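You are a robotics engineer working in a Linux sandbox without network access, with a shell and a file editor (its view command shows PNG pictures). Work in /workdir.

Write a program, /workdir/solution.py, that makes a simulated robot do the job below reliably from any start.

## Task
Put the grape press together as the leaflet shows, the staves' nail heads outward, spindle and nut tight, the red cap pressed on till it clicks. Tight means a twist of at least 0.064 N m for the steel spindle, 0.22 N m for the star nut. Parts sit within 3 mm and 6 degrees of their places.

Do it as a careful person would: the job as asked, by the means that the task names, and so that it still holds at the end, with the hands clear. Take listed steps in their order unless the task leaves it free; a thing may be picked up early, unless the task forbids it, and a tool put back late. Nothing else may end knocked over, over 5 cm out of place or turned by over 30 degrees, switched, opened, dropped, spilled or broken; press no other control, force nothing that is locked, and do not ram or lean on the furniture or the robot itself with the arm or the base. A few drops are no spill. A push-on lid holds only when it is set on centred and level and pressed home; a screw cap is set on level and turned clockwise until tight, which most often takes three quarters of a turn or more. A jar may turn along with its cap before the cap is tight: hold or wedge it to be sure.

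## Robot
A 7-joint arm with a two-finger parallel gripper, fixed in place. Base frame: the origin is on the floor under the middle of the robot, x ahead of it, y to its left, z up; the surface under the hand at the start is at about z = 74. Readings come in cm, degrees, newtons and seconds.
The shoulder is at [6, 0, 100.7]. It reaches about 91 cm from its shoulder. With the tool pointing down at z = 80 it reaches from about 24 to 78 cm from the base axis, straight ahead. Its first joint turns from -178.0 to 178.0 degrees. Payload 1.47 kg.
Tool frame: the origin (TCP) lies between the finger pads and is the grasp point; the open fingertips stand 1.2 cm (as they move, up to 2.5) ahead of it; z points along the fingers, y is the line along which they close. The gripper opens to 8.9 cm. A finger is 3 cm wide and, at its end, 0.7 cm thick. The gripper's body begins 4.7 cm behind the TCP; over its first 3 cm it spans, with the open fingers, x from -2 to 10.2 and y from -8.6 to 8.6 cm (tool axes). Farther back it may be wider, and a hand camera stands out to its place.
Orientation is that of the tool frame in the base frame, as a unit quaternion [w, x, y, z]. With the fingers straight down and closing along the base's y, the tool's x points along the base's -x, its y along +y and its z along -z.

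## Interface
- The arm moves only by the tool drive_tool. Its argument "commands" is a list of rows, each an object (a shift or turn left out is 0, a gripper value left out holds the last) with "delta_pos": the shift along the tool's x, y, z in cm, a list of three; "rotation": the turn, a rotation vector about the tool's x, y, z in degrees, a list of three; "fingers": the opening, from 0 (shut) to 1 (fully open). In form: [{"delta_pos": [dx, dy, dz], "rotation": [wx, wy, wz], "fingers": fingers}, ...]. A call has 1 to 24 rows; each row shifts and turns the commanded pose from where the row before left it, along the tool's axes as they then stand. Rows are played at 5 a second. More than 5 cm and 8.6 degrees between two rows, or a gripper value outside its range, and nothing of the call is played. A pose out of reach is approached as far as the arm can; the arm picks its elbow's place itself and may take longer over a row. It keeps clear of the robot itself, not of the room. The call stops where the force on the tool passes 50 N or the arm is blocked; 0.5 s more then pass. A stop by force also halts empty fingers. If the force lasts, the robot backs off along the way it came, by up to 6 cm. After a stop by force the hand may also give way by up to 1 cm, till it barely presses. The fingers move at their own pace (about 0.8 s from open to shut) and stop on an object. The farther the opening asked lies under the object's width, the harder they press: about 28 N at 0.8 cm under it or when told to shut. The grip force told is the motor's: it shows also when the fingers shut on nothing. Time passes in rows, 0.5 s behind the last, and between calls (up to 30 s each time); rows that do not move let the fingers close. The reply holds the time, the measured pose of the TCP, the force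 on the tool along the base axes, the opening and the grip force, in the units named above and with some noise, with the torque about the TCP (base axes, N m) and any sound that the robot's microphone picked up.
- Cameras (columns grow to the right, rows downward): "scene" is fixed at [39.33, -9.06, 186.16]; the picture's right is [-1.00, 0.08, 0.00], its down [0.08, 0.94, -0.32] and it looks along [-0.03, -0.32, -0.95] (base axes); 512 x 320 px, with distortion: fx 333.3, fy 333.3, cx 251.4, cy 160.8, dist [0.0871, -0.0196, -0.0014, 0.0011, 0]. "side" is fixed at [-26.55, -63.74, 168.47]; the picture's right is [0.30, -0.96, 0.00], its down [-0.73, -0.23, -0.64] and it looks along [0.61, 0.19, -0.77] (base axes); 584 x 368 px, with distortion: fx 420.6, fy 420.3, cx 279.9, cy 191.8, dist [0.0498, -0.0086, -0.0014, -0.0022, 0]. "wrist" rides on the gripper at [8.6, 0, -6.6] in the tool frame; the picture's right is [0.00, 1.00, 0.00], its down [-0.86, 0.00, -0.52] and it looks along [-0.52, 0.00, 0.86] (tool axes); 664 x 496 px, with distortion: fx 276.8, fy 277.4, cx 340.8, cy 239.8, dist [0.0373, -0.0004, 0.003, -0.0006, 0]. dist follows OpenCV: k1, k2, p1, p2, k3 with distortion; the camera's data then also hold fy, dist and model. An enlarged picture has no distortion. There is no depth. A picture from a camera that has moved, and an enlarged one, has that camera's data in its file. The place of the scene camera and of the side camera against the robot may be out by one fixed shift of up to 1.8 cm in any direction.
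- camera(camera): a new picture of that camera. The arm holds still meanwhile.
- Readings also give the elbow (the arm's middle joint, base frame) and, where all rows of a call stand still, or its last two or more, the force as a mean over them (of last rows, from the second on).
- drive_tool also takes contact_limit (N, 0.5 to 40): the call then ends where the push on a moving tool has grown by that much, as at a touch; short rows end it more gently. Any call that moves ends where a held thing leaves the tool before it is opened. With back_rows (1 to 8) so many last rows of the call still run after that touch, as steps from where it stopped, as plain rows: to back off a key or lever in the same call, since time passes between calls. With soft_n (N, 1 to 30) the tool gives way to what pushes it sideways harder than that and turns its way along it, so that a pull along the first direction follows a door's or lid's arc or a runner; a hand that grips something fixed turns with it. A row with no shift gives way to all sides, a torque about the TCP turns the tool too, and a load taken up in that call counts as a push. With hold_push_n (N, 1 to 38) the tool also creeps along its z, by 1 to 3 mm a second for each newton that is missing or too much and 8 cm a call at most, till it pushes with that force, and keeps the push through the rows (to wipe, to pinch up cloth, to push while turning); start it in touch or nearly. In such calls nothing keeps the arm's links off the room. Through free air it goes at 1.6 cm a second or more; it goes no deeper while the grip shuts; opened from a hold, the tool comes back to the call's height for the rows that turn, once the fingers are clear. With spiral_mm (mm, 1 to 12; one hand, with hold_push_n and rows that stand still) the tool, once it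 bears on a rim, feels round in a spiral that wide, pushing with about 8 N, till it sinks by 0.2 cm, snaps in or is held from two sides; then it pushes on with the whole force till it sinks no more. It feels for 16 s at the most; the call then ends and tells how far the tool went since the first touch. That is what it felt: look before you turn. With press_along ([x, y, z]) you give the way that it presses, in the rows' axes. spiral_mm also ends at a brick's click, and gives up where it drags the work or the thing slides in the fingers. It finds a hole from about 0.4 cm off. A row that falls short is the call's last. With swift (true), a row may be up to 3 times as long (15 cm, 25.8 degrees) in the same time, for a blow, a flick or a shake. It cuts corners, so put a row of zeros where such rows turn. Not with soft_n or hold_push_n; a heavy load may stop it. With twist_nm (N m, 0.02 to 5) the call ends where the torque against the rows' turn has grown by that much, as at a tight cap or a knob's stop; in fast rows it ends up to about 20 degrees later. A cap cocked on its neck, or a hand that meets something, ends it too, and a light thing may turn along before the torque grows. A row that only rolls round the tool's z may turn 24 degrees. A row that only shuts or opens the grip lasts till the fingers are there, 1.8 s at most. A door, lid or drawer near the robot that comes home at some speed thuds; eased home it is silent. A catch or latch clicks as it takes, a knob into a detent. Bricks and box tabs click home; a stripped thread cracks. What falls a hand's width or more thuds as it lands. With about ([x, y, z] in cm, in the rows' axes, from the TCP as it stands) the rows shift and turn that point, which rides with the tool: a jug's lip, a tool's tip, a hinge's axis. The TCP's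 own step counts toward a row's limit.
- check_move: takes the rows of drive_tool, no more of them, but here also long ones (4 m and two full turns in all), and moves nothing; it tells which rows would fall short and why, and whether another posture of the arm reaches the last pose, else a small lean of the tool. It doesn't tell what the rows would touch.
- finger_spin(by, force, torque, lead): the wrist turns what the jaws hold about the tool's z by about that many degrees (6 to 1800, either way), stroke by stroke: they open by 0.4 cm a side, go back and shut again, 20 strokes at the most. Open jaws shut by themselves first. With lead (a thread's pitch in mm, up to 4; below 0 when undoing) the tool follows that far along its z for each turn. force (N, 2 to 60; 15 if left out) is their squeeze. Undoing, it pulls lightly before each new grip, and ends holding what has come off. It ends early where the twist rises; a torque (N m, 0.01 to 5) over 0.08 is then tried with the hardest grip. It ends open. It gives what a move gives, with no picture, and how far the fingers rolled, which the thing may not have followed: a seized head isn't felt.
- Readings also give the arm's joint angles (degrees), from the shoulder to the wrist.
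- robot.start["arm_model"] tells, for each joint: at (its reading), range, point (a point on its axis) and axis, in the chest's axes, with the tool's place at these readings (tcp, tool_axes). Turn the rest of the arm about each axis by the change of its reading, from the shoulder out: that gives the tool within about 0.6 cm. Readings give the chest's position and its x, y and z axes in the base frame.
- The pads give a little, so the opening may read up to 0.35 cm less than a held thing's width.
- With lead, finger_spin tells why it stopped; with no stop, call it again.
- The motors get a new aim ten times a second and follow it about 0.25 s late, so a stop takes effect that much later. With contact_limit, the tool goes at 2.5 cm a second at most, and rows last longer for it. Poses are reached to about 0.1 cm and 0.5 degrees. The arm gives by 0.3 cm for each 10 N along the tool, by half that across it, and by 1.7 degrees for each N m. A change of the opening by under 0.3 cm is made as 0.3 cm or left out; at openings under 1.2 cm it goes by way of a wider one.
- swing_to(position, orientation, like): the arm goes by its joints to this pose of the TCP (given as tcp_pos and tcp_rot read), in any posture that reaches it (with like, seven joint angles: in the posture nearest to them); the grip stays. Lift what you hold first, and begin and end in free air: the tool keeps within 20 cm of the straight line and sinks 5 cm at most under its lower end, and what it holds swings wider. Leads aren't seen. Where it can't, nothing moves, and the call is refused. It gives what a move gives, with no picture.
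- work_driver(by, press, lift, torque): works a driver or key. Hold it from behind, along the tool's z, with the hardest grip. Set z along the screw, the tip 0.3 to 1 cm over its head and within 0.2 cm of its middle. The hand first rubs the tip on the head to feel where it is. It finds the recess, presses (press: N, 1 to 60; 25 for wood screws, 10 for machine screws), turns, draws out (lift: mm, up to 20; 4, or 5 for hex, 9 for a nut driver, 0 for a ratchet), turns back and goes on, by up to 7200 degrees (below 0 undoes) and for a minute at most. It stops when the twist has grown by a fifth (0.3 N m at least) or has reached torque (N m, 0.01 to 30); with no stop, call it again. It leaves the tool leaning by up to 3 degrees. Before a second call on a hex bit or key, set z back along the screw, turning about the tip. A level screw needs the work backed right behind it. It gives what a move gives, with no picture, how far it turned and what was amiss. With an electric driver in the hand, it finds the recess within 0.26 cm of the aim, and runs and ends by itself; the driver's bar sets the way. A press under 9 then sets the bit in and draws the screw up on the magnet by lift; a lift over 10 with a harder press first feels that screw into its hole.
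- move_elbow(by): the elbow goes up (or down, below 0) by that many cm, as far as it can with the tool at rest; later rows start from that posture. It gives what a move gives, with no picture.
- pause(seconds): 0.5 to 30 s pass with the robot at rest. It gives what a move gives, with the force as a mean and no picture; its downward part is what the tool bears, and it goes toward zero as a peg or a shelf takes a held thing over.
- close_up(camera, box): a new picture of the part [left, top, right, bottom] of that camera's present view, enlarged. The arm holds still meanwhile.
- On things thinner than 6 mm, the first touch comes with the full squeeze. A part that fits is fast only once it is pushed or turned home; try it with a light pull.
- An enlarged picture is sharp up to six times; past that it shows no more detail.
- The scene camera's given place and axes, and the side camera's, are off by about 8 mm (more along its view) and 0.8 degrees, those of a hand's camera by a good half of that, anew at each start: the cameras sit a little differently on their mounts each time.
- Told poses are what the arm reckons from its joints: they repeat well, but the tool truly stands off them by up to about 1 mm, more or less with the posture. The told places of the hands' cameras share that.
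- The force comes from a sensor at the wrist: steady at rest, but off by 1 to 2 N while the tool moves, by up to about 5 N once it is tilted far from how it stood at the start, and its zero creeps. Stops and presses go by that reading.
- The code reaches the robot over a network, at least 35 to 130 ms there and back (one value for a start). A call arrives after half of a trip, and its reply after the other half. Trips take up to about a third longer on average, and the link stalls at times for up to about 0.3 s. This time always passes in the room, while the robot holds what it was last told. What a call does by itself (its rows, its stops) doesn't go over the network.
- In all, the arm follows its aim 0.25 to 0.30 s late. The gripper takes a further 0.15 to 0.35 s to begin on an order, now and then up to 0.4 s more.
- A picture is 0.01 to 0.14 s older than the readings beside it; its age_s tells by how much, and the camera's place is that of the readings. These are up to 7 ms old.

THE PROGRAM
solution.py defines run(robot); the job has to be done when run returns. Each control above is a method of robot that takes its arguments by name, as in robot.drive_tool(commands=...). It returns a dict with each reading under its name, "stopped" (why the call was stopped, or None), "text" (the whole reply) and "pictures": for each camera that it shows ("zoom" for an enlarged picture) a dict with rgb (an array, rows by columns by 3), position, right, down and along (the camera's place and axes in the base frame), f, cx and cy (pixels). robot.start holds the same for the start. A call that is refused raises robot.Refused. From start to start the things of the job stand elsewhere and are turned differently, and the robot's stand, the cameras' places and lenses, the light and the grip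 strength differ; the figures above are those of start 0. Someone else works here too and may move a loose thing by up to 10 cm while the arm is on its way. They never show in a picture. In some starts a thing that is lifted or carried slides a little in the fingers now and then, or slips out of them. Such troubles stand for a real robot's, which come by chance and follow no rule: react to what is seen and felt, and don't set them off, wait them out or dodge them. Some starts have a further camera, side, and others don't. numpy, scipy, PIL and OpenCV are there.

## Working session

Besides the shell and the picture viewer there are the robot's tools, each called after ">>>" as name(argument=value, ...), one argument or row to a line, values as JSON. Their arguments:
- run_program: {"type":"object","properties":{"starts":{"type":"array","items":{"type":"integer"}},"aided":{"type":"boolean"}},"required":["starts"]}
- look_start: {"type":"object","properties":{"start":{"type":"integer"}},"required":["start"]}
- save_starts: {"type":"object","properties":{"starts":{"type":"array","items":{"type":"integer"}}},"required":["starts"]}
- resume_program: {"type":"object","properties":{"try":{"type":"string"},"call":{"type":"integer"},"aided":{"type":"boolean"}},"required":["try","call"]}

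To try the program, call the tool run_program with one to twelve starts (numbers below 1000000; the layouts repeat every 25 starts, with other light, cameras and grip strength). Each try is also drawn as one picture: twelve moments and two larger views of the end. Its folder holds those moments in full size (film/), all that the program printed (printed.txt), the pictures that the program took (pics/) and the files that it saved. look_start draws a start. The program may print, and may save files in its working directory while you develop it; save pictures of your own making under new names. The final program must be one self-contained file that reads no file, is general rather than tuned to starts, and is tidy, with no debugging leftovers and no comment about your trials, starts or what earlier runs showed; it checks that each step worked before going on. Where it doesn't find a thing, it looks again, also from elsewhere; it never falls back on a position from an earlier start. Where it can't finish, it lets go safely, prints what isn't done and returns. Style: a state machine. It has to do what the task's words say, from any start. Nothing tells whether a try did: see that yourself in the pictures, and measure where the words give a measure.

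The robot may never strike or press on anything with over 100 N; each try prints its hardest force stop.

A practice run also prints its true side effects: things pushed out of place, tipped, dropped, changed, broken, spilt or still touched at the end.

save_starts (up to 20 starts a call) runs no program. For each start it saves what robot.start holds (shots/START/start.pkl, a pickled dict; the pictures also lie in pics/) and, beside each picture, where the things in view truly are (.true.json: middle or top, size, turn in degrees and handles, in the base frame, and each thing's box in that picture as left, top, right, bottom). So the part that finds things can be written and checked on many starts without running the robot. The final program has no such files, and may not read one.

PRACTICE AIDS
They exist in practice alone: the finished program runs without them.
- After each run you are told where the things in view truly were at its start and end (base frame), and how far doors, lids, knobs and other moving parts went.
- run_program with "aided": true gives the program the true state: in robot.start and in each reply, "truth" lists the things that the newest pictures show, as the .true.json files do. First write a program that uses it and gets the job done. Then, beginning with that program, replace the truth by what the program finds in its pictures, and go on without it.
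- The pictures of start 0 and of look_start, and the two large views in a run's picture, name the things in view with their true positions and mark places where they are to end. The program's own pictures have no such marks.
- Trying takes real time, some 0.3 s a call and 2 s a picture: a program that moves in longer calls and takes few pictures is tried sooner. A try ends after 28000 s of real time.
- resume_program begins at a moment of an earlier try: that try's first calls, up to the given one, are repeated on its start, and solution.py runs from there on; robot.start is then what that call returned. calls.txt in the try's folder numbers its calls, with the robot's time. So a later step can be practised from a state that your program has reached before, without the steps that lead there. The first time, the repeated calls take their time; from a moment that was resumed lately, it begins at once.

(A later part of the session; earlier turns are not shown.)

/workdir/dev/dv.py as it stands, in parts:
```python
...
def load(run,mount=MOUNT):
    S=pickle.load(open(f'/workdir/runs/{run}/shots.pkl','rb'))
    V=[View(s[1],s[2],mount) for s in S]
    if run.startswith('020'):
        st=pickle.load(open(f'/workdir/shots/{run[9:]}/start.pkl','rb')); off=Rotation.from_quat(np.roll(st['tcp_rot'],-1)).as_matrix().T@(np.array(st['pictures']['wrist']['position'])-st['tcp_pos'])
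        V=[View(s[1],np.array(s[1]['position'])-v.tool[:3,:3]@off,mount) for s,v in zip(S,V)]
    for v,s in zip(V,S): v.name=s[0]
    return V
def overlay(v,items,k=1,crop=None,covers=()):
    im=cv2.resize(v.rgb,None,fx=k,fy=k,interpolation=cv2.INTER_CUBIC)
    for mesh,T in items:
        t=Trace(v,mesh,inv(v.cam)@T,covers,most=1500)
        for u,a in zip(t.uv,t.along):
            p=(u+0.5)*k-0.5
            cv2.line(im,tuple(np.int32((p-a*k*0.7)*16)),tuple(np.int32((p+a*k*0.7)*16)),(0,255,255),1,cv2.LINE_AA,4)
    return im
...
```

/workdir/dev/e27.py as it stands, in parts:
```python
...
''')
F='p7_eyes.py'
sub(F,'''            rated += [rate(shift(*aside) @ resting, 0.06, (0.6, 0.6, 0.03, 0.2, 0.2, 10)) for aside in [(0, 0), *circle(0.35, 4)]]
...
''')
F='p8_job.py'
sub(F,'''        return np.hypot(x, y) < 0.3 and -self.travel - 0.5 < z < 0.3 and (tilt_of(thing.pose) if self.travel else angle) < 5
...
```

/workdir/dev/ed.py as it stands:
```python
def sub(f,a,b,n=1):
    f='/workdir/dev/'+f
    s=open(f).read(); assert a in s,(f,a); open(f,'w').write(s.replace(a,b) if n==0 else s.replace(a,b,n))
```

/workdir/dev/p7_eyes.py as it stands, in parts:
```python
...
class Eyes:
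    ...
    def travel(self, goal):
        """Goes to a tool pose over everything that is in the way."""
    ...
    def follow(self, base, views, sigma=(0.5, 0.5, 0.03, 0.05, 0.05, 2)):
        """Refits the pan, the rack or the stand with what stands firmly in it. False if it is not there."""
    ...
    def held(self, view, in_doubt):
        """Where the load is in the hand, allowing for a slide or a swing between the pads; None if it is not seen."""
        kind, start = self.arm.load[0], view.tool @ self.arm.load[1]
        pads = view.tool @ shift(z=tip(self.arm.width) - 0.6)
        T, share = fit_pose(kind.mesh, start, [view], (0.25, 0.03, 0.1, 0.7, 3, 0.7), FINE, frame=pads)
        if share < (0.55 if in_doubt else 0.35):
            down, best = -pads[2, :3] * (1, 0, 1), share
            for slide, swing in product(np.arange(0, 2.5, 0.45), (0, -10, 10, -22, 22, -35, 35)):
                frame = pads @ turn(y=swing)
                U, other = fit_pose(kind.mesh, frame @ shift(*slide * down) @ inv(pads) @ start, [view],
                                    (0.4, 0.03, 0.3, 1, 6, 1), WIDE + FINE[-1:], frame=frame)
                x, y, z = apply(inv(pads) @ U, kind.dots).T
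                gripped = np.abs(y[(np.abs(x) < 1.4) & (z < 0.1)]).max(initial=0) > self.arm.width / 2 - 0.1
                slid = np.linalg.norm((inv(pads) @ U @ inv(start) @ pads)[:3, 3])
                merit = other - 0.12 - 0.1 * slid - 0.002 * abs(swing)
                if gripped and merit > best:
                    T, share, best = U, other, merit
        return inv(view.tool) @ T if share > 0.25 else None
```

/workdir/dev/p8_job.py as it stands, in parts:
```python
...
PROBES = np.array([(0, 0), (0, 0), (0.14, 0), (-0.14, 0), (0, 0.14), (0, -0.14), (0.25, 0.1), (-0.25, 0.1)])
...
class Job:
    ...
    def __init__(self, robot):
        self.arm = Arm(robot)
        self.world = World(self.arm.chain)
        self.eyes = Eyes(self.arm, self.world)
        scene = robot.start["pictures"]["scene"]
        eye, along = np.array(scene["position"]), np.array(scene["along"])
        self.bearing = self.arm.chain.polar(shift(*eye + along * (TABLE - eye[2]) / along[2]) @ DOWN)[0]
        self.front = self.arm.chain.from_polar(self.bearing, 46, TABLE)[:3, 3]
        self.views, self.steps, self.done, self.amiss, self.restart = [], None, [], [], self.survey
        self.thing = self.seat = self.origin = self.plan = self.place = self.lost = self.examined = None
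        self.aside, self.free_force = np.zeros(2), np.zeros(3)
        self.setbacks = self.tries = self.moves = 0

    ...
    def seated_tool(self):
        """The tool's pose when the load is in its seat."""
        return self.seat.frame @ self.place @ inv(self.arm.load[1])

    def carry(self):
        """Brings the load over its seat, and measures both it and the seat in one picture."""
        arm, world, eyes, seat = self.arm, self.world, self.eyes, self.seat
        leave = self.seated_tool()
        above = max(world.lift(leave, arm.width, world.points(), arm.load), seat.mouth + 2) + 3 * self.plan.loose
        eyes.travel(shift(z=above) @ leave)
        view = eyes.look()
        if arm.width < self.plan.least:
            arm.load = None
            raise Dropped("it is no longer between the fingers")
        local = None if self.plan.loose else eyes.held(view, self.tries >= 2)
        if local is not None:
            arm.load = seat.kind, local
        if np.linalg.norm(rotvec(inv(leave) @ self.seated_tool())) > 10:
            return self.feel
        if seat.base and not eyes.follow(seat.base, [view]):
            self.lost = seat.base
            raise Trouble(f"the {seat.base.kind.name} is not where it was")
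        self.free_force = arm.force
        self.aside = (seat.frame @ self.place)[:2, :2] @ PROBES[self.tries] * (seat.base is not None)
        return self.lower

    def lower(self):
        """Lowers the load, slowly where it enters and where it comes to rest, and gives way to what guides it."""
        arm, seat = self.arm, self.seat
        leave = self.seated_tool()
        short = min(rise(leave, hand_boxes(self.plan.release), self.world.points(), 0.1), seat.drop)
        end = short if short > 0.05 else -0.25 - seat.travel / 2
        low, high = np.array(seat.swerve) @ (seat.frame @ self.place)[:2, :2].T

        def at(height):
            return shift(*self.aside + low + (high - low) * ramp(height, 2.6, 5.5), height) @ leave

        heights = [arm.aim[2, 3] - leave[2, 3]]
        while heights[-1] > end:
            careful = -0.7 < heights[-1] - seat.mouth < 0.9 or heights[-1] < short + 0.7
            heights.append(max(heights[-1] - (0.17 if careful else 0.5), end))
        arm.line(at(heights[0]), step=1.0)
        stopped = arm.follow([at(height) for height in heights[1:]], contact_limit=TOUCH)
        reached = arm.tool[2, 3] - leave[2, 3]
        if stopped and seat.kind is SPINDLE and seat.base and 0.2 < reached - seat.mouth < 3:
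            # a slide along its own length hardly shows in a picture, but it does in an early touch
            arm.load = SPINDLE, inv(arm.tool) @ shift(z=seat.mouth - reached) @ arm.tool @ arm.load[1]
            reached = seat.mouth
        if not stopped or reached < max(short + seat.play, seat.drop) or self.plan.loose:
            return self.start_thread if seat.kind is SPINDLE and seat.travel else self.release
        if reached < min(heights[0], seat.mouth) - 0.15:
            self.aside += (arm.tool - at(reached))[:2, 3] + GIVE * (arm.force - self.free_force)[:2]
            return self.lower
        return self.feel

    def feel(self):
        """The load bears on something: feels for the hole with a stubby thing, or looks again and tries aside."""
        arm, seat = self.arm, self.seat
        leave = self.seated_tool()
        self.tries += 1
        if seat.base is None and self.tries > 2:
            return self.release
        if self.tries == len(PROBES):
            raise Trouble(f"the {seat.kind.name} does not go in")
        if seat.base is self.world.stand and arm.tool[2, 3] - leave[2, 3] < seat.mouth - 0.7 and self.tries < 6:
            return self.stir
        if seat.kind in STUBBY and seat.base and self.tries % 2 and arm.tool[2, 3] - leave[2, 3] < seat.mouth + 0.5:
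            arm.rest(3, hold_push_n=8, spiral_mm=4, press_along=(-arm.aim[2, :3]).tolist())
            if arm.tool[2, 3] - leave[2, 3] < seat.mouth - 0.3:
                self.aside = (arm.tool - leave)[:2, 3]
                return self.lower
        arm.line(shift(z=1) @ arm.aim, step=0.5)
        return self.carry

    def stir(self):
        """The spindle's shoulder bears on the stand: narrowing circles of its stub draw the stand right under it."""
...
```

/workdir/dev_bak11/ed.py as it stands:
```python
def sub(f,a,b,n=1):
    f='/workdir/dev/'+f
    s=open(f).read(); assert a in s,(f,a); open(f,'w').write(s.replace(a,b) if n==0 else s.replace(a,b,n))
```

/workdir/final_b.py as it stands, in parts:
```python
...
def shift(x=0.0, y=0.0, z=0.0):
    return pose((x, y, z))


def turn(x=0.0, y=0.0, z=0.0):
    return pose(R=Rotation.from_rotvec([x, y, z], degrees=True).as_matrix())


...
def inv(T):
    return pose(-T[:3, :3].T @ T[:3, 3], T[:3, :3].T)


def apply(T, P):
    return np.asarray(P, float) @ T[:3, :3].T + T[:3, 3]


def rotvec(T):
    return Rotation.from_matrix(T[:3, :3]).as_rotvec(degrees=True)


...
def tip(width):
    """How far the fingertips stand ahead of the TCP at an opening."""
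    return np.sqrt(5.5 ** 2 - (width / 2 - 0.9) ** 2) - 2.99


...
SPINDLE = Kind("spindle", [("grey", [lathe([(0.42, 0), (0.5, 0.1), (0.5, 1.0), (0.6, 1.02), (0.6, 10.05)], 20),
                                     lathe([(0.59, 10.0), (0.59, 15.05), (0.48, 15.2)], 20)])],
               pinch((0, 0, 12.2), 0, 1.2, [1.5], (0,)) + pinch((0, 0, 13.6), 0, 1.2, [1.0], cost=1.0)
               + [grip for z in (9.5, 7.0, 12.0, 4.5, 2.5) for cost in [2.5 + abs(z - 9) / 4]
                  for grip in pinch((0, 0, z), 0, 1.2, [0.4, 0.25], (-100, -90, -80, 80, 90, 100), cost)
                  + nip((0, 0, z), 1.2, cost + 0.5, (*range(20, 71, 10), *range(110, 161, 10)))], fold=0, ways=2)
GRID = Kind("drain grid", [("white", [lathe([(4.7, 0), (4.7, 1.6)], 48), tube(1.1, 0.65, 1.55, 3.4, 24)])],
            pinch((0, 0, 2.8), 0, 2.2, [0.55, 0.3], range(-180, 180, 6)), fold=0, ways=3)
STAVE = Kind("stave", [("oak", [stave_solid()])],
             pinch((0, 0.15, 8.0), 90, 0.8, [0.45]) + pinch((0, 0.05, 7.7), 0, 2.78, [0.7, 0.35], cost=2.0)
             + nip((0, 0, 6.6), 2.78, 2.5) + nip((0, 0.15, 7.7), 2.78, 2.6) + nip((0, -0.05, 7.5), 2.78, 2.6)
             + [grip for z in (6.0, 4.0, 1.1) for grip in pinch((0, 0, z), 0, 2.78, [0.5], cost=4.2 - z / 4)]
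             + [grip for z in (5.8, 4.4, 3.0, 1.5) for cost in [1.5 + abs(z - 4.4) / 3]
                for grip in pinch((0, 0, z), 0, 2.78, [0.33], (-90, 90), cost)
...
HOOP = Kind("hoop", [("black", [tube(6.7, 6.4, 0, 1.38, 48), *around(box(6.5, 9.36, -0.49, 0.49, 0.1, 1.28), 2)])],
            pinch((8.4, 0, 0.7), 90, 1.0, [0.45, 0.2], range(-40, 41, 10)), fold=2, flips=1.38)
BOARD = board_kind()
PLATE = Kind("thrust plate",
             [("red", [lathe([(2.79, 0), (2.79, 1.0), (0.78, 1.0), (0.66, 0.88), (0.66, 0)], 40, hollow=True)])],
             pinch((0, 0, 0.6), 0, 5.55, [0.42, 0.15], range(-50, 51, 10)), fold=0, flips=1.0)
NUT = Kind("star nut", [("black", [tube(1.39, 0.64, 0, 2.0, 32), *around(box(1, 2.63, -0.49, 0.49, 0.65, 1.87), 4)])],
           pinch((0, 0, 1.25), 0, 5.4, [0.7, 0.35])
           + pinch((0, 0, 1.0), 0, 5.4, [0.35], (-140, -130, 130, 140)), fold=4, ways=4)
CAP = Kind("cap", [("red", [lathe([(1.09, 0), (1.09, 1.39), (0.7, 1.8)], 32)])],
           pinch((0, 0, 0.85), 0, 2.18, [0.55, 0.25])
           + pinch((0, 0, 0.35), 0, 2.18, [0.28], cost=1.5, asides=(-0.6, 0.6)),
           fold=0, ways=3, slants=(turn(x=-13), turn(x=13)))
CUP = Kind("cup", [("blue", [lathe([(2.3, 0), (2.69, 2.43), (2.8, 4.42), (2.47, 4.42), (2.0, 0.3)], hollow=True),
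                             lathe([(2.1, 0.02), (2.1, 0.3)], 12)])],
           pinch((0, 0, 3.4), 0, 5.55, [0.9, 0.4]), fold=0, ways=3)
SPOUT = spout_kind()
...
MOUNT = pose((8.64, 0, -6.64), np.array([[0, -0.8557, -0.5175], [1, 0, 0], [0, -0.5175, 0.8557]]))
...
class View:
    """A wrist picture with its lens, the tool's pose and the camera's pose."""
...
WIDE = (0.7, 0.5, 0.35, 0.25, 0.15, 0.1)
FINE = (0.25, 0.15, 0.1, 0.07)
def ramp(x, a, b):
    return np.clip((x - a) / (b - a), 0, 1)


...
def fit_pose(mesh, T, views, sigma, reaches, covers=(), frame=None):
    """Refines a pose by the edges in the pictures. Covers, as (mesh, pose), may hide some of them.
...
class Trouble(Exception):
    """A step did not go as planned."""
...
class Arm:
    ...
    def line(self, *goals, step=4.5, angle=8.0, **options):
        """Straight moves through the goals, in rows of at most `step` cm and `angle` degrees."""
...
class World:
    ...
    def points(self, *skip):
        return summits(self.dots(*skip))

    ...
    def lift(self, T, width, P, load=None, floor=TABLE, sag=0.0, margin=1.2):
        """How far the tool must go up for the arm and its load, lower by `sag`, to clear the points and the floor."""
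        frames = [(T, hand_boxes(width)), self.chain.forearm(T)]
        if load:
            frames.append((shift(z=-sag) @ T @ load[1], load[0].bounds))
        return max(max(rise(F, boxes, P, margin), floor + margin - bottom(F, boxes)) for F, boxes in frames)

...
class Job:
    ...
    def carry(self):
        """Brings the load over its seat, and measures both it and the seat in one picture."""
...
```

```bash
cd /workdir/dev; cat > t67.py <<'E'
from dv import *
from multiprocessing import Pool
from collections import defaultdict
KINDS={k.name:k for k in (SPINDLE,GRID,STAVE,HOOP,BOARD,PLATE,NUT,CAP,CUP,SPOUT)}
def metas(run,ns):
    out={}
    with open(f'/workdir/runs/{run}/meta.pkl','rb') as f:
        while True:
            try: m=pickle.load(f)
            except EOFError: break
            if m['n'] in ns: out[m['n']]=m
    return out
def view_of(m):
    R=m['tool'][:3,:3]@MOUNT[:3,:3]; f,c,dist=m['lens']
    pic=dict(rgb=cv2.imdecode(m['png'],1),f=f[0],fy=f[1],cx=c[0],cy=c[1],dist=dist,right=R[:,0],down=R[:,1],along=R[:,2])
    return View(pic,m['tool'][:3,3],m['mount'],m['width'])
def search(kind,start,view,width):
    pads=view.tool@shift(z=tip(width)-0.6)
    T,share=fit_pose(kind.mesh,start,[view],(0.25,0.03,0.1,0.7,3,0.7),FINE,frame=pads)
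    down=-pads[2,:3]*(1,0,1); out=[]
    for slide,swing in product(np.arange(0,2.5,0.45),(0,-10,10,-22,22,-35,35)):
        frame=pads@turn(y=swing)
        U,other=fit_pose(kind.mesh,frame@shift(*slide*down)@inv(pads)@start,[view],(0.4,0.03,0.3,1,6,1),WIDE+FINE[-1:],frame=frame)
        x,y,z=apply(inv(pads)@U,kind.dots).T
        gripped=np.abs(y[(np.abs(x)<1.4)&(z<0.1)]).max(initial=0)>width/2-0.1
        D=inv(pads)@U@inv(start)@pads
        if gripped: out.append((other-0.12-0.1*np.linalg.norm(D[:3,3])-0.002*abs(swing),other,D,U))
    return T,share,inv(pads)@T@inv(start)@pads,max(out,key=lambda f:f[0],default=None)
def one(a):
    run,R=a; M=metas(run,{r['pic'] for r in R}); res=[]
    for r in R:
        m=M.get(r['pic'])
        if not m or not m['load']: continue
        v=view_of(m); kind=KINDS[m['load'][0]]
        T,s,D,b=search(kind,v.tool@m['load'][1],v,m['width']); res.append((r,T,s,D,b))
    return res
if __name__=='__main__':
    rows=pickle.load(open('/workdir/tmp/carry.pkl','rb')); by=defaultdict(list)
    for r in rows:
        if r['first'] and r['run']>='031' and 0.33<=r['share']<0.72: by[r['run']].append(r)
    print(sum(map(len,by.values())))
    with Pool(2) as p: res=[x for R in p.map(one,list(by.items()),1) for x in R]
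    pickle.dump(res,open('/workdir/tmp/search.pkl','wb'))
    for r,T,s,D,b in sorted(res,key=lambda f:f[0]['kind']):
        if b and b[0]>s-0.04: print(r['run'],r['pic'],r['kind'],'%.2f'%s,D[[0,2],3].round(2),round(rotvec(D)[1],1),'-> %.2f (%.2f)'%(b[1],b[0]-s),b[2][[0,2],3].round(2),round(rotvec(b[2])[1],1),r['out'][:2])
E
time python t67.py
```

```text
183
031_start136 200 cap 0.70 [0.04 0.01] -0.5 -> 0.83 (0.00) [0.   0.06] -0.7 ['release[ 0.02 -0.01 -0.  ]']
032_start155 78 cap 0.71 [-0.    0.02] 0.5 -> 0.87 (0.03) [-0.12  0.15] 2.0 ['release[ 0.05  0.02 -0.  ]']
032_start159 54 cap 0.67 [0.07 0.02] -0.7 -> 0.92 (0.09) [-0.21  0.27] -1.9 ['release[-0.01 -0.04  0.02]']
032_start159 59 cap 0.70 [0.03 0.03] 1.7 -> 0.84 (-0.02) [-0.05  0.09] 9.0 ['release[ 0.03 -0.04 -0.03]']
045_start283 128 cap 0.67 [0.01 0.02] 0.6 -> 0.87 (0.06) [-0.11  0.14] 2.3 ['release[-0.   -0.03  0.  ]']
045_start286 96 cap 0.71 [-0.01  0.03] -0.8 -> 0.87 (0.01) [-0.13  0.16] -0.1 ['release[-0.03 -0.01 -0.03]']
031_start135 284 cup 0.60 [0.05 0.01] -0.0 -> 0.88 (0.12) [-0.14  0.35] 2.7 ['release[ 0.03 -0.01  0.29]']
031_start136 222 cup 0.56 [0.03 0.01] 0.1 -> 0.71 (-0.01) [0.  0.3] 2.9 ['release[0.02 0.03 0.16]']
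040_start211 79 cup 0.41 [ 0.   -0.02] 1.7 -> 0.87 (0.27) [-0.28  0.73] -0.3 ['feel[0.06 0.   0.81]']
033_start176 21 drain grid 0.37 [ 0. -0.] 1.6 -> 0.59 (0.05) [-0.07  0.19] 8.1 ['release[0.07 0.01 0.6 ]']
033_start186 30 drain grid 0.52 [-0.08  0.05] -1.9 -> 0.92 (0.22) [-0.37  0.46] 0.5 ['release[-0.05  0.03  0.45]']
038_start222 65 drain grid 0.45 [ 0.13 -0.01] -0.9 -> 0.93 (0.26) [-0.15  0.32] -36.0 ['feel[ 0.02  0.04 15.42]']
038_start222 101 hoop 0.51 [-0.09  0.  ] 2.0 -> 0.91 (0.24) [-0.12  0.07] 7.3 ['release[ 0.06 -0.11  0.03]']
031_start128 162 pressing board 0.55 [0.   0.06] 1.2 -> 0.90 (0.18) [-0.12  0.45] 0.5 ['feel[ 0.05 -0.06  2.07]']
031_start129 152 pressing board 0.69 [-0.11  0.07] -0.8 -> 0.90 (0.03) [-0.2   0.34] -0.3 ['release[ 0.08 -0.05  0.19]']
033_start176 104 pressing board 0.36 [-0.12  0.01] 0.4 -> 0.95 (0.40) [-0.19  0.65] 0.7 ['feel[-0.15 -0.03  0.45]']
033_start183 66 pressing board 0.57 [0.01 0.03] 0.6 -> 0.80 (0.05) [0.02 0.59] -0.8 ['feel[ 0.25 -0.06  0.5 ]']
038_start214 66 pressing board 0.67 [-0.03  0.03] -0.4 -> 0.80 (-0.03) [-0.22  0.23] -0.0 ['release[-0.13  0.08 -0.05]']
038_start222 112 pressing board 0.62 [-0.01  0.09] 1.4 -> 0.92 (0.13) [-0.13  0.47] 0.6 ['feel[-0.2   0.09  2.07]']
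040_start205 61 pressing board 0.34 [-0.1  -0.01] 0.2 -> 0.85 (0.33) [-0.09  0.62] 0.8 ['release[-0.14 -0.03 -0.14]']
045_start275 86 pressing board 0.64 [-0.12  0.02] 0.9 -> 0.82 (0.02) [-0.32  0.19] -0.3 ['release[ 0.01 -0.06  0.03]']
045_start276 40 pressing board 0.62 [-0.03  0.05] -2.2 -> 0.78 (0.01) [-0.01  0.26] 0.6 ['release[ 0.05 -0.04  0.1 ]']
045_start276 67 pressing board 0.66 [-0.03  0.06] -0.2 -> 0.91 (0.09) [-0.19  0.21] -0.6 ['release[0.06 0.04 0.01]']
045_start279 39 pressing board 0.57 [0.02 0.07] 0.3 -> 0.84 (0.10) [-0.29  0.42] -0.9 ['release[-0.03 -0.    0.05]']
045_start282 46 pressing board 0.64 [-0.08  0.06] -0.5 -> 0.84 (0.06) [-0.2   0.06] 0.2 ['release[ 0.03 -0.04 -0.01]']
045_start286 40 pressing board 0.58 [-0.03  0.06] -0.3 -> 0.75 (0.04) [-0.18  0.12] 0.4 ['release[ 0.1   0.03 -0.05]']
031_start125 24 spindle 0.59 [-0.11 -0.02] 0.7 -> 0.80 (0.06) [-0.26 -0.05] 0.9 ['feel[ 0.05 -0.07  3.83]']
031_start125 55 spindle 0.71 [-0.04 -0.01] 1.0 -> 0.85 (0.01) [-0.03 -0.07] 0.9 ['release[-0.08 -0.06  0.03]']
031_start133 16 spindle 0.43 [-0.04 -0.03] 0.6 -> 0.85 (0.22) [-0.14  0.1 ] 34.8 ['release[-0.06 -0.03 -0.01]']
033_start177 10 spindle 0.59 [ 0.04 -0.01] 0.3 -> 0.83 (0.10) [0.07 0.02] -1.9 ['start_thread[-0.01  0.05  0.14]', 'release[0.06 0.12 0.03]']
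038_start222 12 spindle 0.56 [0.01 0.  ] -0.3 -> 0.86 (0.04) [-0.07  1.38] -0.1 ['feel[-0.01  0.08  1.29]']
039_start204 10 spindle 0.70 [0.04 0.01] 1.3 -> 0.86 (0.00) [-0.15  0.07] 4.5 ['start_thread[ 0.06 -0.01  0.1 ]', 'feel[-0.14  0.13  1.1 ]']
039_start206 10 spindle 0.38 [0.05 0.  ] 0.2 -> 0.66 (0.09) [0.16 0.15] -21.0 ['start_thread[-0.07  0.08  0.1 ]', 'release[-0.1   0.25  0.04]']
040_start205 16 spindle 0.62 [ 0.03 -0.  ] 0.4 -> 0.74 (-0.03) [-0.07  0.22] 1.4 ['start_thread[-0.02 -0.06  0.  ]', 'release[-0.08  0.   -0.09]']
045_start275 22 spindle 0.63 [0.04 0.01] -0.3 -> 0.78 (0.00) [-0.17  0.11] -0.1 ['start_thread[ 0.06  0.11 -0.02]', 'release[ 0.15  0.16 -0.11]']
045_start276 18 spindle 0.55 [ 0.01 -0.03] 0.5 -> 0.70 (0.02) [-0.03  0.11] -0.3 ['start_thread[-0.03  0.    0.03]', 'release[-0.01  0.01 -0.06]']
031_start127 182 spout 0.70 [-0.13  0.08] 1.2 -> 0.92 (0.03) [-0.33  0.64] 2.7 ['release[0.01 0.01 0.19]']
031_start128 288 spout 0.62 [0.04 0.06] -1.5 -> 0.81 (0.03) [-0.15  0.42] -0.1 ['release[0.09 0.01 0.37]']
031_start129 317 spout 0.60 [0.01 0.04] 0.7 -> 0.86 (0.12) [-0.2 -0. ] -0.5 ['release[-0.01 -0.02  0.09]']
031_start129 322 spout 0.55 [-0.06 -0.  ] -0.2 -> 0.67 (-0.03) [-0.03  0.21] 0.2 ['feel[-0.    0.1   1.46]', 'release[0.05 0.08 0.15]']
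032_start153 98 spout 0.69 [-0.01  0.05] 0.1 -> 0.90 (0.07) [-0.03  0.13] -2.7 ['release[ 0.04 -0.01 -0.05]']
032_start156 256 spout 0.53 [0.04 0.06] -1.2 -> 0.80 (0.11) [0.05 0.26] 5.3 ['release[0.01 0.06 0.08]']
033_start177 91 spout 0.34 [0.01 0.04] 2.4 -> 0.80 (0.30) [-0.05  0.16] -17.0 ['feel[0.44 0.02 2.56]']
033_start177 97 spout 0.52 [-0.04  0.04] 0.5 -> 0.85 (0.18) [-0.07  0.25] 6.8 ['release[ 0.   -0.02  0.15]']
033_start177 102 spout 0.58 [ 0.05 -0.05] 0.2 -> 0.82 (0.10) [0.08 0.05] -5.0 ['release[-0.01  0.01  0.16]']
033_start179 119 spout 0.54 [-0.01 -0.01] 0.7 -> 0.79 (0.08) [-0.07  0.52] 3.5 ['feel[-0.02  0.03  1.87]', 'feel[-0.03  0.05  0.55]']
044_start251 42 spout 0.49 [-0.04 -0.03] -1.3 -> 0.60 (-0.02) [-0.12 -0.07] 0.4 ['release[ 0.13 -0.12  0.1 ]']
031_start129 186 star nut 0.43 [0.11 0.05] 0.2 -> 0.67 (0.08) [-0.06  0.4 ] -0.9 ['release[-0.04  0.02  0.48]']
031_start130 248 star nut 0.52 [ 0.04 -0.03] -0.1 -> 0.64 (-0.02) [-0.2  0.2] -1.7 ['release[-0.05 -0.    0.07]']
033_start184 74 star nut 0.43 [-0.04  0.02] 0.6 -> 0.83 (0.24) [-0.12  0.37] -0.7 ['release[ 0.01 -0.08  0.25]']
045_start283 104 star nut 0.52 [ 0.04 -0.  ] 2.2 -> 0.66 (-0.03) [-0.    0.32] 9.1 ['release[0.03 0.04 0.15]']
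045_start285 89 star nut 0.62 [0.01 0.01] 0.9 -> 0.75 (-0.01) [-0.05  0.  ] -2.6 ['release[-0.02  0.03  0.01]']
031_start128 103 stave 0.71 [0.   0.02] -0.2 -> 0.96 (0.10) [-0.05  0.33] -1.0 ['release[ 0.04 -0.05  0.14]']
031_start129 80 stave 0.68 [-0.06 -0.01] -0.7 -> 0.81 (-0.04) [-0.28 -0.01] 4.9 ['release[-0.01  0.01  0.11]']
031_start129 111 stave 0.69 [0.05 0.01] -0.4 -> 0.85 (0.01) [-0.21  0.34] 0.5 ['release[0.03 0.01 0.95]']
031_start132 168 stave 0.65 [0.01 0.01] -0.4 -> 0.79 (-0.01) [-0.21  0.29] 0.4 ['release[0.   0.01 0.91]']
031_start133 47 stave 0.45 [-0.01  0.01] -0.4 -> 0.61 (0.03) [-0.06  0.07] -0.3 ['release[ 0.01 -0.02  1.  ]']
031_start133 69 stave 0.57 [ 0.03 -0.01] 0.4 -> 0.73 (0.01) [ 0.   -0.13] -7.0 ['feel[0.03 0.06 1.23]']
031_start135 61 stave 0.62 [-0.02  0.02] 0.7 -> 0.97 (0.20) [-0.22  0.06] 1.3 ['release[-0.   -0.03 -0.02]']
031_start136 40 stave 0.70 [-0.01  0.01] -0.5 -> 0.84 (-0.00) [-0.13  0.17] 0.0 ['release[-0.02  0.02  1.04]']
031_start136 58 stave 0.64 [0.08 0.02] -0.2 -> 0.80 (0.03) [-0.08 -0.09] 1.4 ['release[-0.01  0.06 -0.05]']
031_start136 86 stave 0.71 [-0.05  0.  ] 0.7 -> 0.90 (0.03) [-0.16  0.38] 0.4 ['release[-0.09 -0.01  0.97]']
033_start179 50 stave 0.69 [0.07 0.01] -0.5 -> 0.84 (-0.00) [-0.19  0.36] 0.4 ['release[0.07 0.04 0.95]']
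033_start179 53 stave 0.66 [-0.01  0.  ] 0.6 -> 0.87 (0.05) [-0.05  0.45] 1.8 ['release[ 0.03 -0.02  1.04]']
033_start186 65 stave 0.56 [0.01 0.  ] 0.7 -> 0.90 (0.20) [0.09 0.22] -0.8 ['release[-0.01  0.08  0.32]']
038_start247 30 stave 0.70 [0.   0.02] -0.4 -> 0.89 (0.05) [-0.07  0.12] -0.2 ['release[0.   0.05 0.95]']
038_start247 36 stave 0.69 [0.   0.01] -0.5 -> 0.83 (0.02) [-0.02  0.09] 1.1 ['release[ 0.05 -0.01  1.26]']
038_start247 45 stave 0.58 [0.01 0.01] -1.0 -> 0.75 (0.02) [-0.16  0.1 ] 7.3 ['release[-0.01  0.03  0.99]']
real	1m12.466s
user	2m5.444s
sys	0m4.313s
```

```bash
cd /workdir/dev; cat > t68.py <<'E'
from t67 import *
res=pickle.load(open('/workdir/tmp/search.pkl','rb')); ims=[]
for run,pic in (('039_start206',10),('031_start133',16),('033_start176',21),('031_start135',61),('033_start177',10),('038_start222',101)):
    r,T,s,D,b=next(x for x in res if x[0]['run']==run and x[0]['pic']==pic)
    m=metas(run,{pic})[pic]; v=view_of(m); k=KINDS[r['kind']]
    col=[overlay(v,[(k.mesh,X)],2,covers=[(v.hand,inv(v.cam)@v.tool)])[2*100:2*420,2*260:2*420] for X in (T,b[3])]
    ims.append(np.vstack(col))
cv2.imwrite('/workdir/tmp/m.png',np.hstack(ims)[...,::-1])
E
python t68.py; grep -n -A12 "pic 10 " ../runs/039_start206/log.txt | cut -c1-170 | head -30
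```

```text
26:      pic 10 err [0. 0. 0.] q [ -1  18   8  96  -3  66 -95]
27-      fit spindle r0.25 s0.38 [0.06 0.02 0.  ] [-0.2  0.2  0. ]
28-      fit pan+ r0.25 s0.74 [0.05 0.08 0.  ] [-0. -0. -0.]
29-101/115 [0] lower 
30-      stop stopped in row 4: the force on the tool changed by as much as was asked; the commanded pose now lies on the ro  [61.8   5.73 94.32] F [-0.5, 0.3, -0.5] M [0
31-103/117 [0] start_thread [-0.07  0.08  0.1 ] F [-0.5  0.3 -0.5]
32-      stop stopped in row 4: the force on the tool changed by as much as was asked; the commanded pose now lies on the ro  [61.76  5.9  94.26] F [0.9, 1.1, -2.1] M [0.
33-113/126 [0] release [-0.1   0.25  0.04] F [-2.7  2.9 -0.1]
34-114/127 [0] fasten 
35-114/127 [0] screw_spindle 
36-      stop stopped in row 7: the torque grew by the amount asked; the commanded pose is now the measured one  [61.7   5.8  93.33] F [-0.4, -0.1, 0.0] M [-0.02, -0.05, 
37-      stop the twist at the wrist rose to the torque asked for  [61.68  5.84 93.32] F [-0.1, -0.2, 0.1] M [0.02, -0.03, -0.01] w 1.83
38-217/209 [0] check 
```

View /workdir/tmp/m.png

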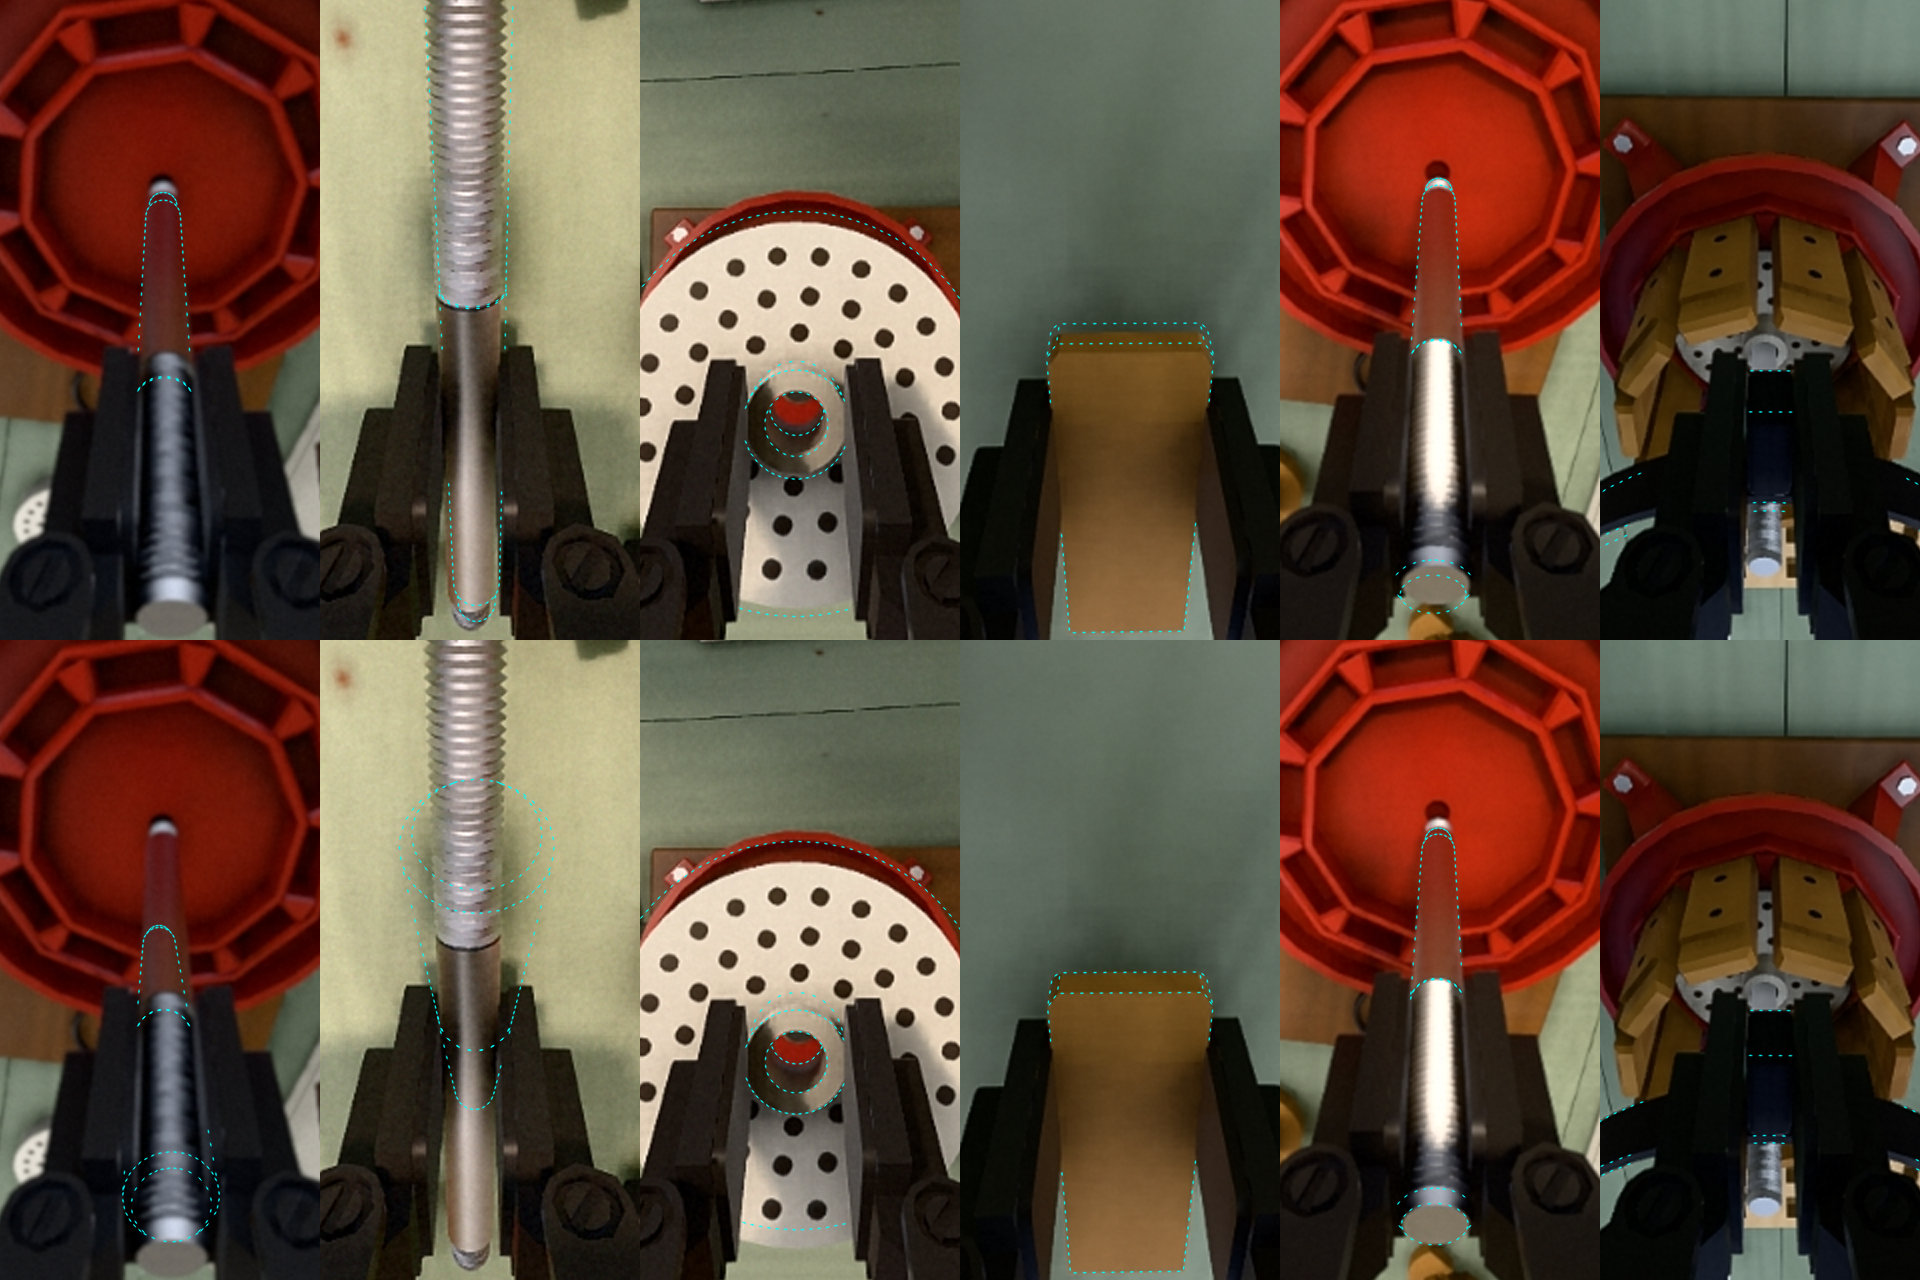

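```bash
cd /workdir/dev; cat > /tmp/e.py <<'E'
import sys; sys.path.insert(0,'/workdir/dev')
from ed import sub
sub('p7_eyes.py','''        if share < (0.55 if in_doubt else 0.35):
            down, best = -pads[2, :3] * (1, 0, 1), share
''','''        trusted = 0.65 if kind is not SPINDLE else 0.55 if in_doubt else 0.35  # bright steel mirrors what is round it
        if share < trusted:
            down, best = -pads[2, :3] * (1, 0, 1), share * (1.0 if in_doubt else 1.2)
''')
sub('p8_job.py','''        return self.seat.frame @ self.place @ inv(self.arm.load[1])

''','''        return self.seat.frame @ self.place @ inv(self.arm.load[1])

    def swerve(self, height):
        """How far aside of its seat the load keeps at a height above it, along the base's x and y."""
        low, high = np.array(self.seat.swerve) @ (self.seat.frame @ self.place)[:2, :2].T
        return low + (high - low) * ramp(height, 2.6, 5.5)

''')
sub('p8_job.py','''        above = max(world.lift(leave, arm.width, world.points(), arm.load), seat.mouth + 2) + 3 * self.plan.loose
        eyes.travel(shift(z=above) @ leave)
''','''        self.above = max(world.lift(leave, arm.width, world.points(), arm.load), seat.mouth + 2) + 3 * self.plan.loose
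        eyes.travel(shift(z=self.above) @ leave)
''')
sub('p8_job.py','''        low, high = np.array(seat.swerve) @ (seat.frame @ self.place)[:2, :2].T

        def at(height):
            return shift(*self.aside + low + (high - low) * ramp(height, 2.6, 5.5), height) @ leave
''','''
        def at(height):
            return shift(*self.aside + self.swerve(height), height) @ leave
''')
sub('p8_job.py','''        if self.tries == len(PROBES):
            raise Trouble(f"the {seat.kind.name} does not go in")
        if seat.base is self.world.stand''','''        if self.tries == len(PROBES):
            return self.withdraw
        if seat.base is self.world.stand''')
sub('p8_job.py','''        arm.line(shift(z=1) @ arm.aim, step=0.5)
        return self.carry

''','''        return self.withdraw

    def withdraw(self):
        """Takes the load back up the way it came, so that it catches under nothing."""
        arm = self.arm
        start = (arm.aim - self.seated_tool())[2, 3]
        arm.follow([shift(*self.swerve(start + up) - self.swerve(start), up) @ arm.aim
                    for up in np.arange(0.5, max(self.above - start, 1.1), 0.5)])
        if self.tries == len(PROBES):
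            raise Trouble(f"the {self.seat.kind.name} does not go in")
        return self.carry

''')
sub('p8_job.py','''        self.aside, self.free_force = np.zeros(2), np.zeros(3)
''','''        self.above, self.aside, self.free_force = 0.0, np.zeros(2), np.zeros(3)
''')
E
python /tmp/e.py; sed -n '/def seated_tool/,/def release/p' p8_job.py; sed -n '/def held/,$p' p7_eyes.py; awk 'length>120' p[0-9]*.py
```

```text
    def seated_tool(self):
        """The tool's pose when the load is in its seat."""
        return self.seat.frame @ self.place @ inv(self.arm.load[1])

    def swerve(self, height):
        """How far aside of its seat the load keeps at a height above it, along the base's x and y."""
        low, high = np.array(self.seat.swerve) @ (self.seat.frame @ self.place)[:2, :2].T
        return low + (high - low) * ramp(height, 2.6, 5.5)

    def carry(self):
        """Brings the load over its seat, and measures both it and the seat in one picture."""
        arm, world, eyes, seat = self.arm, self.world, self.eyes, self.seat
        leave = self.seated_tool()
        self.above = max(world.lift(leave, arm.width, world.points(), arm.load), seat.mouth + 2) + 3 * self.plan.loose
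        eyes.travel(shift(z=self.above) @ leave)
        view = eyes.look()
        if arm.width < self.plan.least:
            arm.load = None
            raise Dropped("it is no longer between the fingers")
        local = None if self.plan.loose else eyes.held(view, self.tries >= 2)
        if local is not None:
            arm.load = seat.kind, local
        if np.linalg.norm(rotvec(inv(leave) @ self.seated_tool())) > 10:
            return self.feel
        if seat.base and not eyes.follow(seat.base, [view]):
            self.lost = seat.base
            raise Trouble(f"the {seat.base.kind.name} is not where it was")
        self.free_force = arm.force
        self.aside = (seat.frame @ self.place)[:2, :2] @ PROBES[self.tries] * (seat.base is not None)
        return self.lower

    def lower(self):
        """Lowers the load, slowly where it enters and where it comes to rest, and gives way to what guides it."""
        arm, seat = self.arm, self.seat
        leave = self.seated_tool()
        short = min(rise(leave, hand_boxes(self.plan.release), self.world.points(), 0.1), seat.drop)
        end = short if short > 0.05 else -0.25 - seat.travel / 2

        def at(height):
            return shift(*self.aside + self.swerve(height), height) @ leave

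        heights = [arm.aim[2, 3] - leave[2, 3]]
        while heights[-1] > end:
            careful = -0.7 < heights[-1] - seat.mouth < 0.9 or heights[-1] < short + 0.7
            heights.append(max(heights[-1] - (0.17 if careful else 0.5), end))
        arm.line(at(heights[0]), step=1.0)
        stopped = arm.follow([at(height) for height in heights[1:]], contact_limit=TOUCH)
        reached = arm.tool[2, 3] - leave[2, 3]
        if stopped and seat.kind is SPINDLE and seat.base and 0.2 < reached - seat.mouth < 3:
            # a slide along its own length hardly shows in a picture, but it does in an early touch
            arm.load = SPINDLE, inv(arm.tool) @ shift(z=seat.mouth - reached) @ arm.tool @ arm.load[1]
            reached = seat.mouth
        if not stopped or reached < max(short + seat.play, seat.drop) or self.plan.loose:
            return self.start_thread if seat.kind is SPINDLE and seat.travel else self.release
        if reached < min(heights[0], seat.mouth) - 0.15:
            self.aside += (arm.tool - at(reached))[:2, 3] + GIVE * (arm.force - self.free_force)[:2]
            return self.lower
        return self.feel

    def feel(self):
        """The load bears on something: feels for the hole with a stubby thing, or looks again and tries aside."""
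        arm, seat = self.arm, self.seat
        leave = self.seated_tool()
        self.tries += 1
        if seat.base is None and self.tries > 2:
            return self.release
        if self.tries == len(PROBES):
            return self.withdraw
        if seat.base is self.world.stand and arm.tool[2, 3] - leave[2, 3] < seat.mouth - 0.7 and self.tries < 6:
            return self.stir
        if seat.kind in STUBBY and seat.base and self.tries % 2 and arm.tool[2, 3] - leave[2, 3] < seat.mouth + 0.5:
            arm.rest(3, hold_push_n=8, spiral_mm=4, press_along=(-arm.aim[2, :3]).tolist())
            if arm.tool[2, 3] - leave[2, 3] < seat.mouth - 0.3:
                self.aside = (arm.tool - leave)[:2, 3]
                return self.lower
        return self.withdraw

    def withdraw(self):
        """Takes the load back up the way it came, so that it catches under nothing."""
        arm = self.arm
        start = (arm.aim - self.seated_tool())[2, 3]
        arm.follow([shift(*self.swerve(start + up) - self.swerve(start), up) @ arm.aim
                    for up in np.arange(0.5, max(self.above - start, 1.1), 0.5)])
        if self.tries == len(PROBES):
            raise Trouble(f"the {self.seat.kind.name} does not go in")
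        return self.carry

    def stir(self):
        """The spindle's shoulder bears on the stand: narrowing circles of its stub draw the stand right under it."""
        arm = self.arm
        centre = shift(z=0.35) @ arm.tool
        spiral = [shift(*circle(r, 1, 30 * k)[0]) @ centre for k, r in enumerate(np.linspace(0.22, 0.08, 84))]
        arm.follow([centre, *spiral, centre])
        self.aside = (centre - self.seated_tool())[:2, 3]
        return self.lower

    def release(self):
    def held(self, view, in_doubt):
        """Where the load is in the hand, allowing for a slide or a swing between the pads; None if it is not seen."""
        kind, start = self.arm.load[0], view.tool @ self.arm.load[1]
        pads = view.tool @ shift(z=tip(self.arm.width) - 0.6)
        T, share = fit_pose(kind.mesh, start, [view], (0.25, 0.03, 0.1, 0.7, 3, 0.7), FINE, frame=pads)
        trusted = 0.65 if kind is not SPINDLE else 0.55 if in_doubt else 0.35  # bright steel mirrors what is round it
        if share < trusted:
            down, best = -pads[2, :3] * (1, 0, 1), share * (1.0 if in_doubt else 1.2)
            for slide, swing in product(np.arange(0, 2.5, 0.45), (0, -10, 10, -22, 22, -35, 35)):
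                frame = pads @ turn(y=swing)
                U, other = fit_pose(kind.mesh, frame @ shift(*slide * down) @ inv(pads) @ start, [view],
                                    (0.4, 0.03, 0.3, 1, 6, 1), WIDE + FINE[-1:], frame=frame)
                x, y, z = apply(inv(pads) @ U, kind.dots).T
                gripped = np.abs(y[(np.abs(x) < 1.4) & (z < 0.1)]).max(initial=0) > self.arm.width / 2 - 0.1
                slid = np.linalg.norm((inv(pads) @ U @ inv(start) @ pads)[:3, 3])
                merit = other - 0.12 - 0.1 * slid - 0.002 * abs(swing)
                if gripped and merit > best:
                    T, share, best = U, other, merit
        return inv(view.tool) @ T if share > 0.25 else None
```

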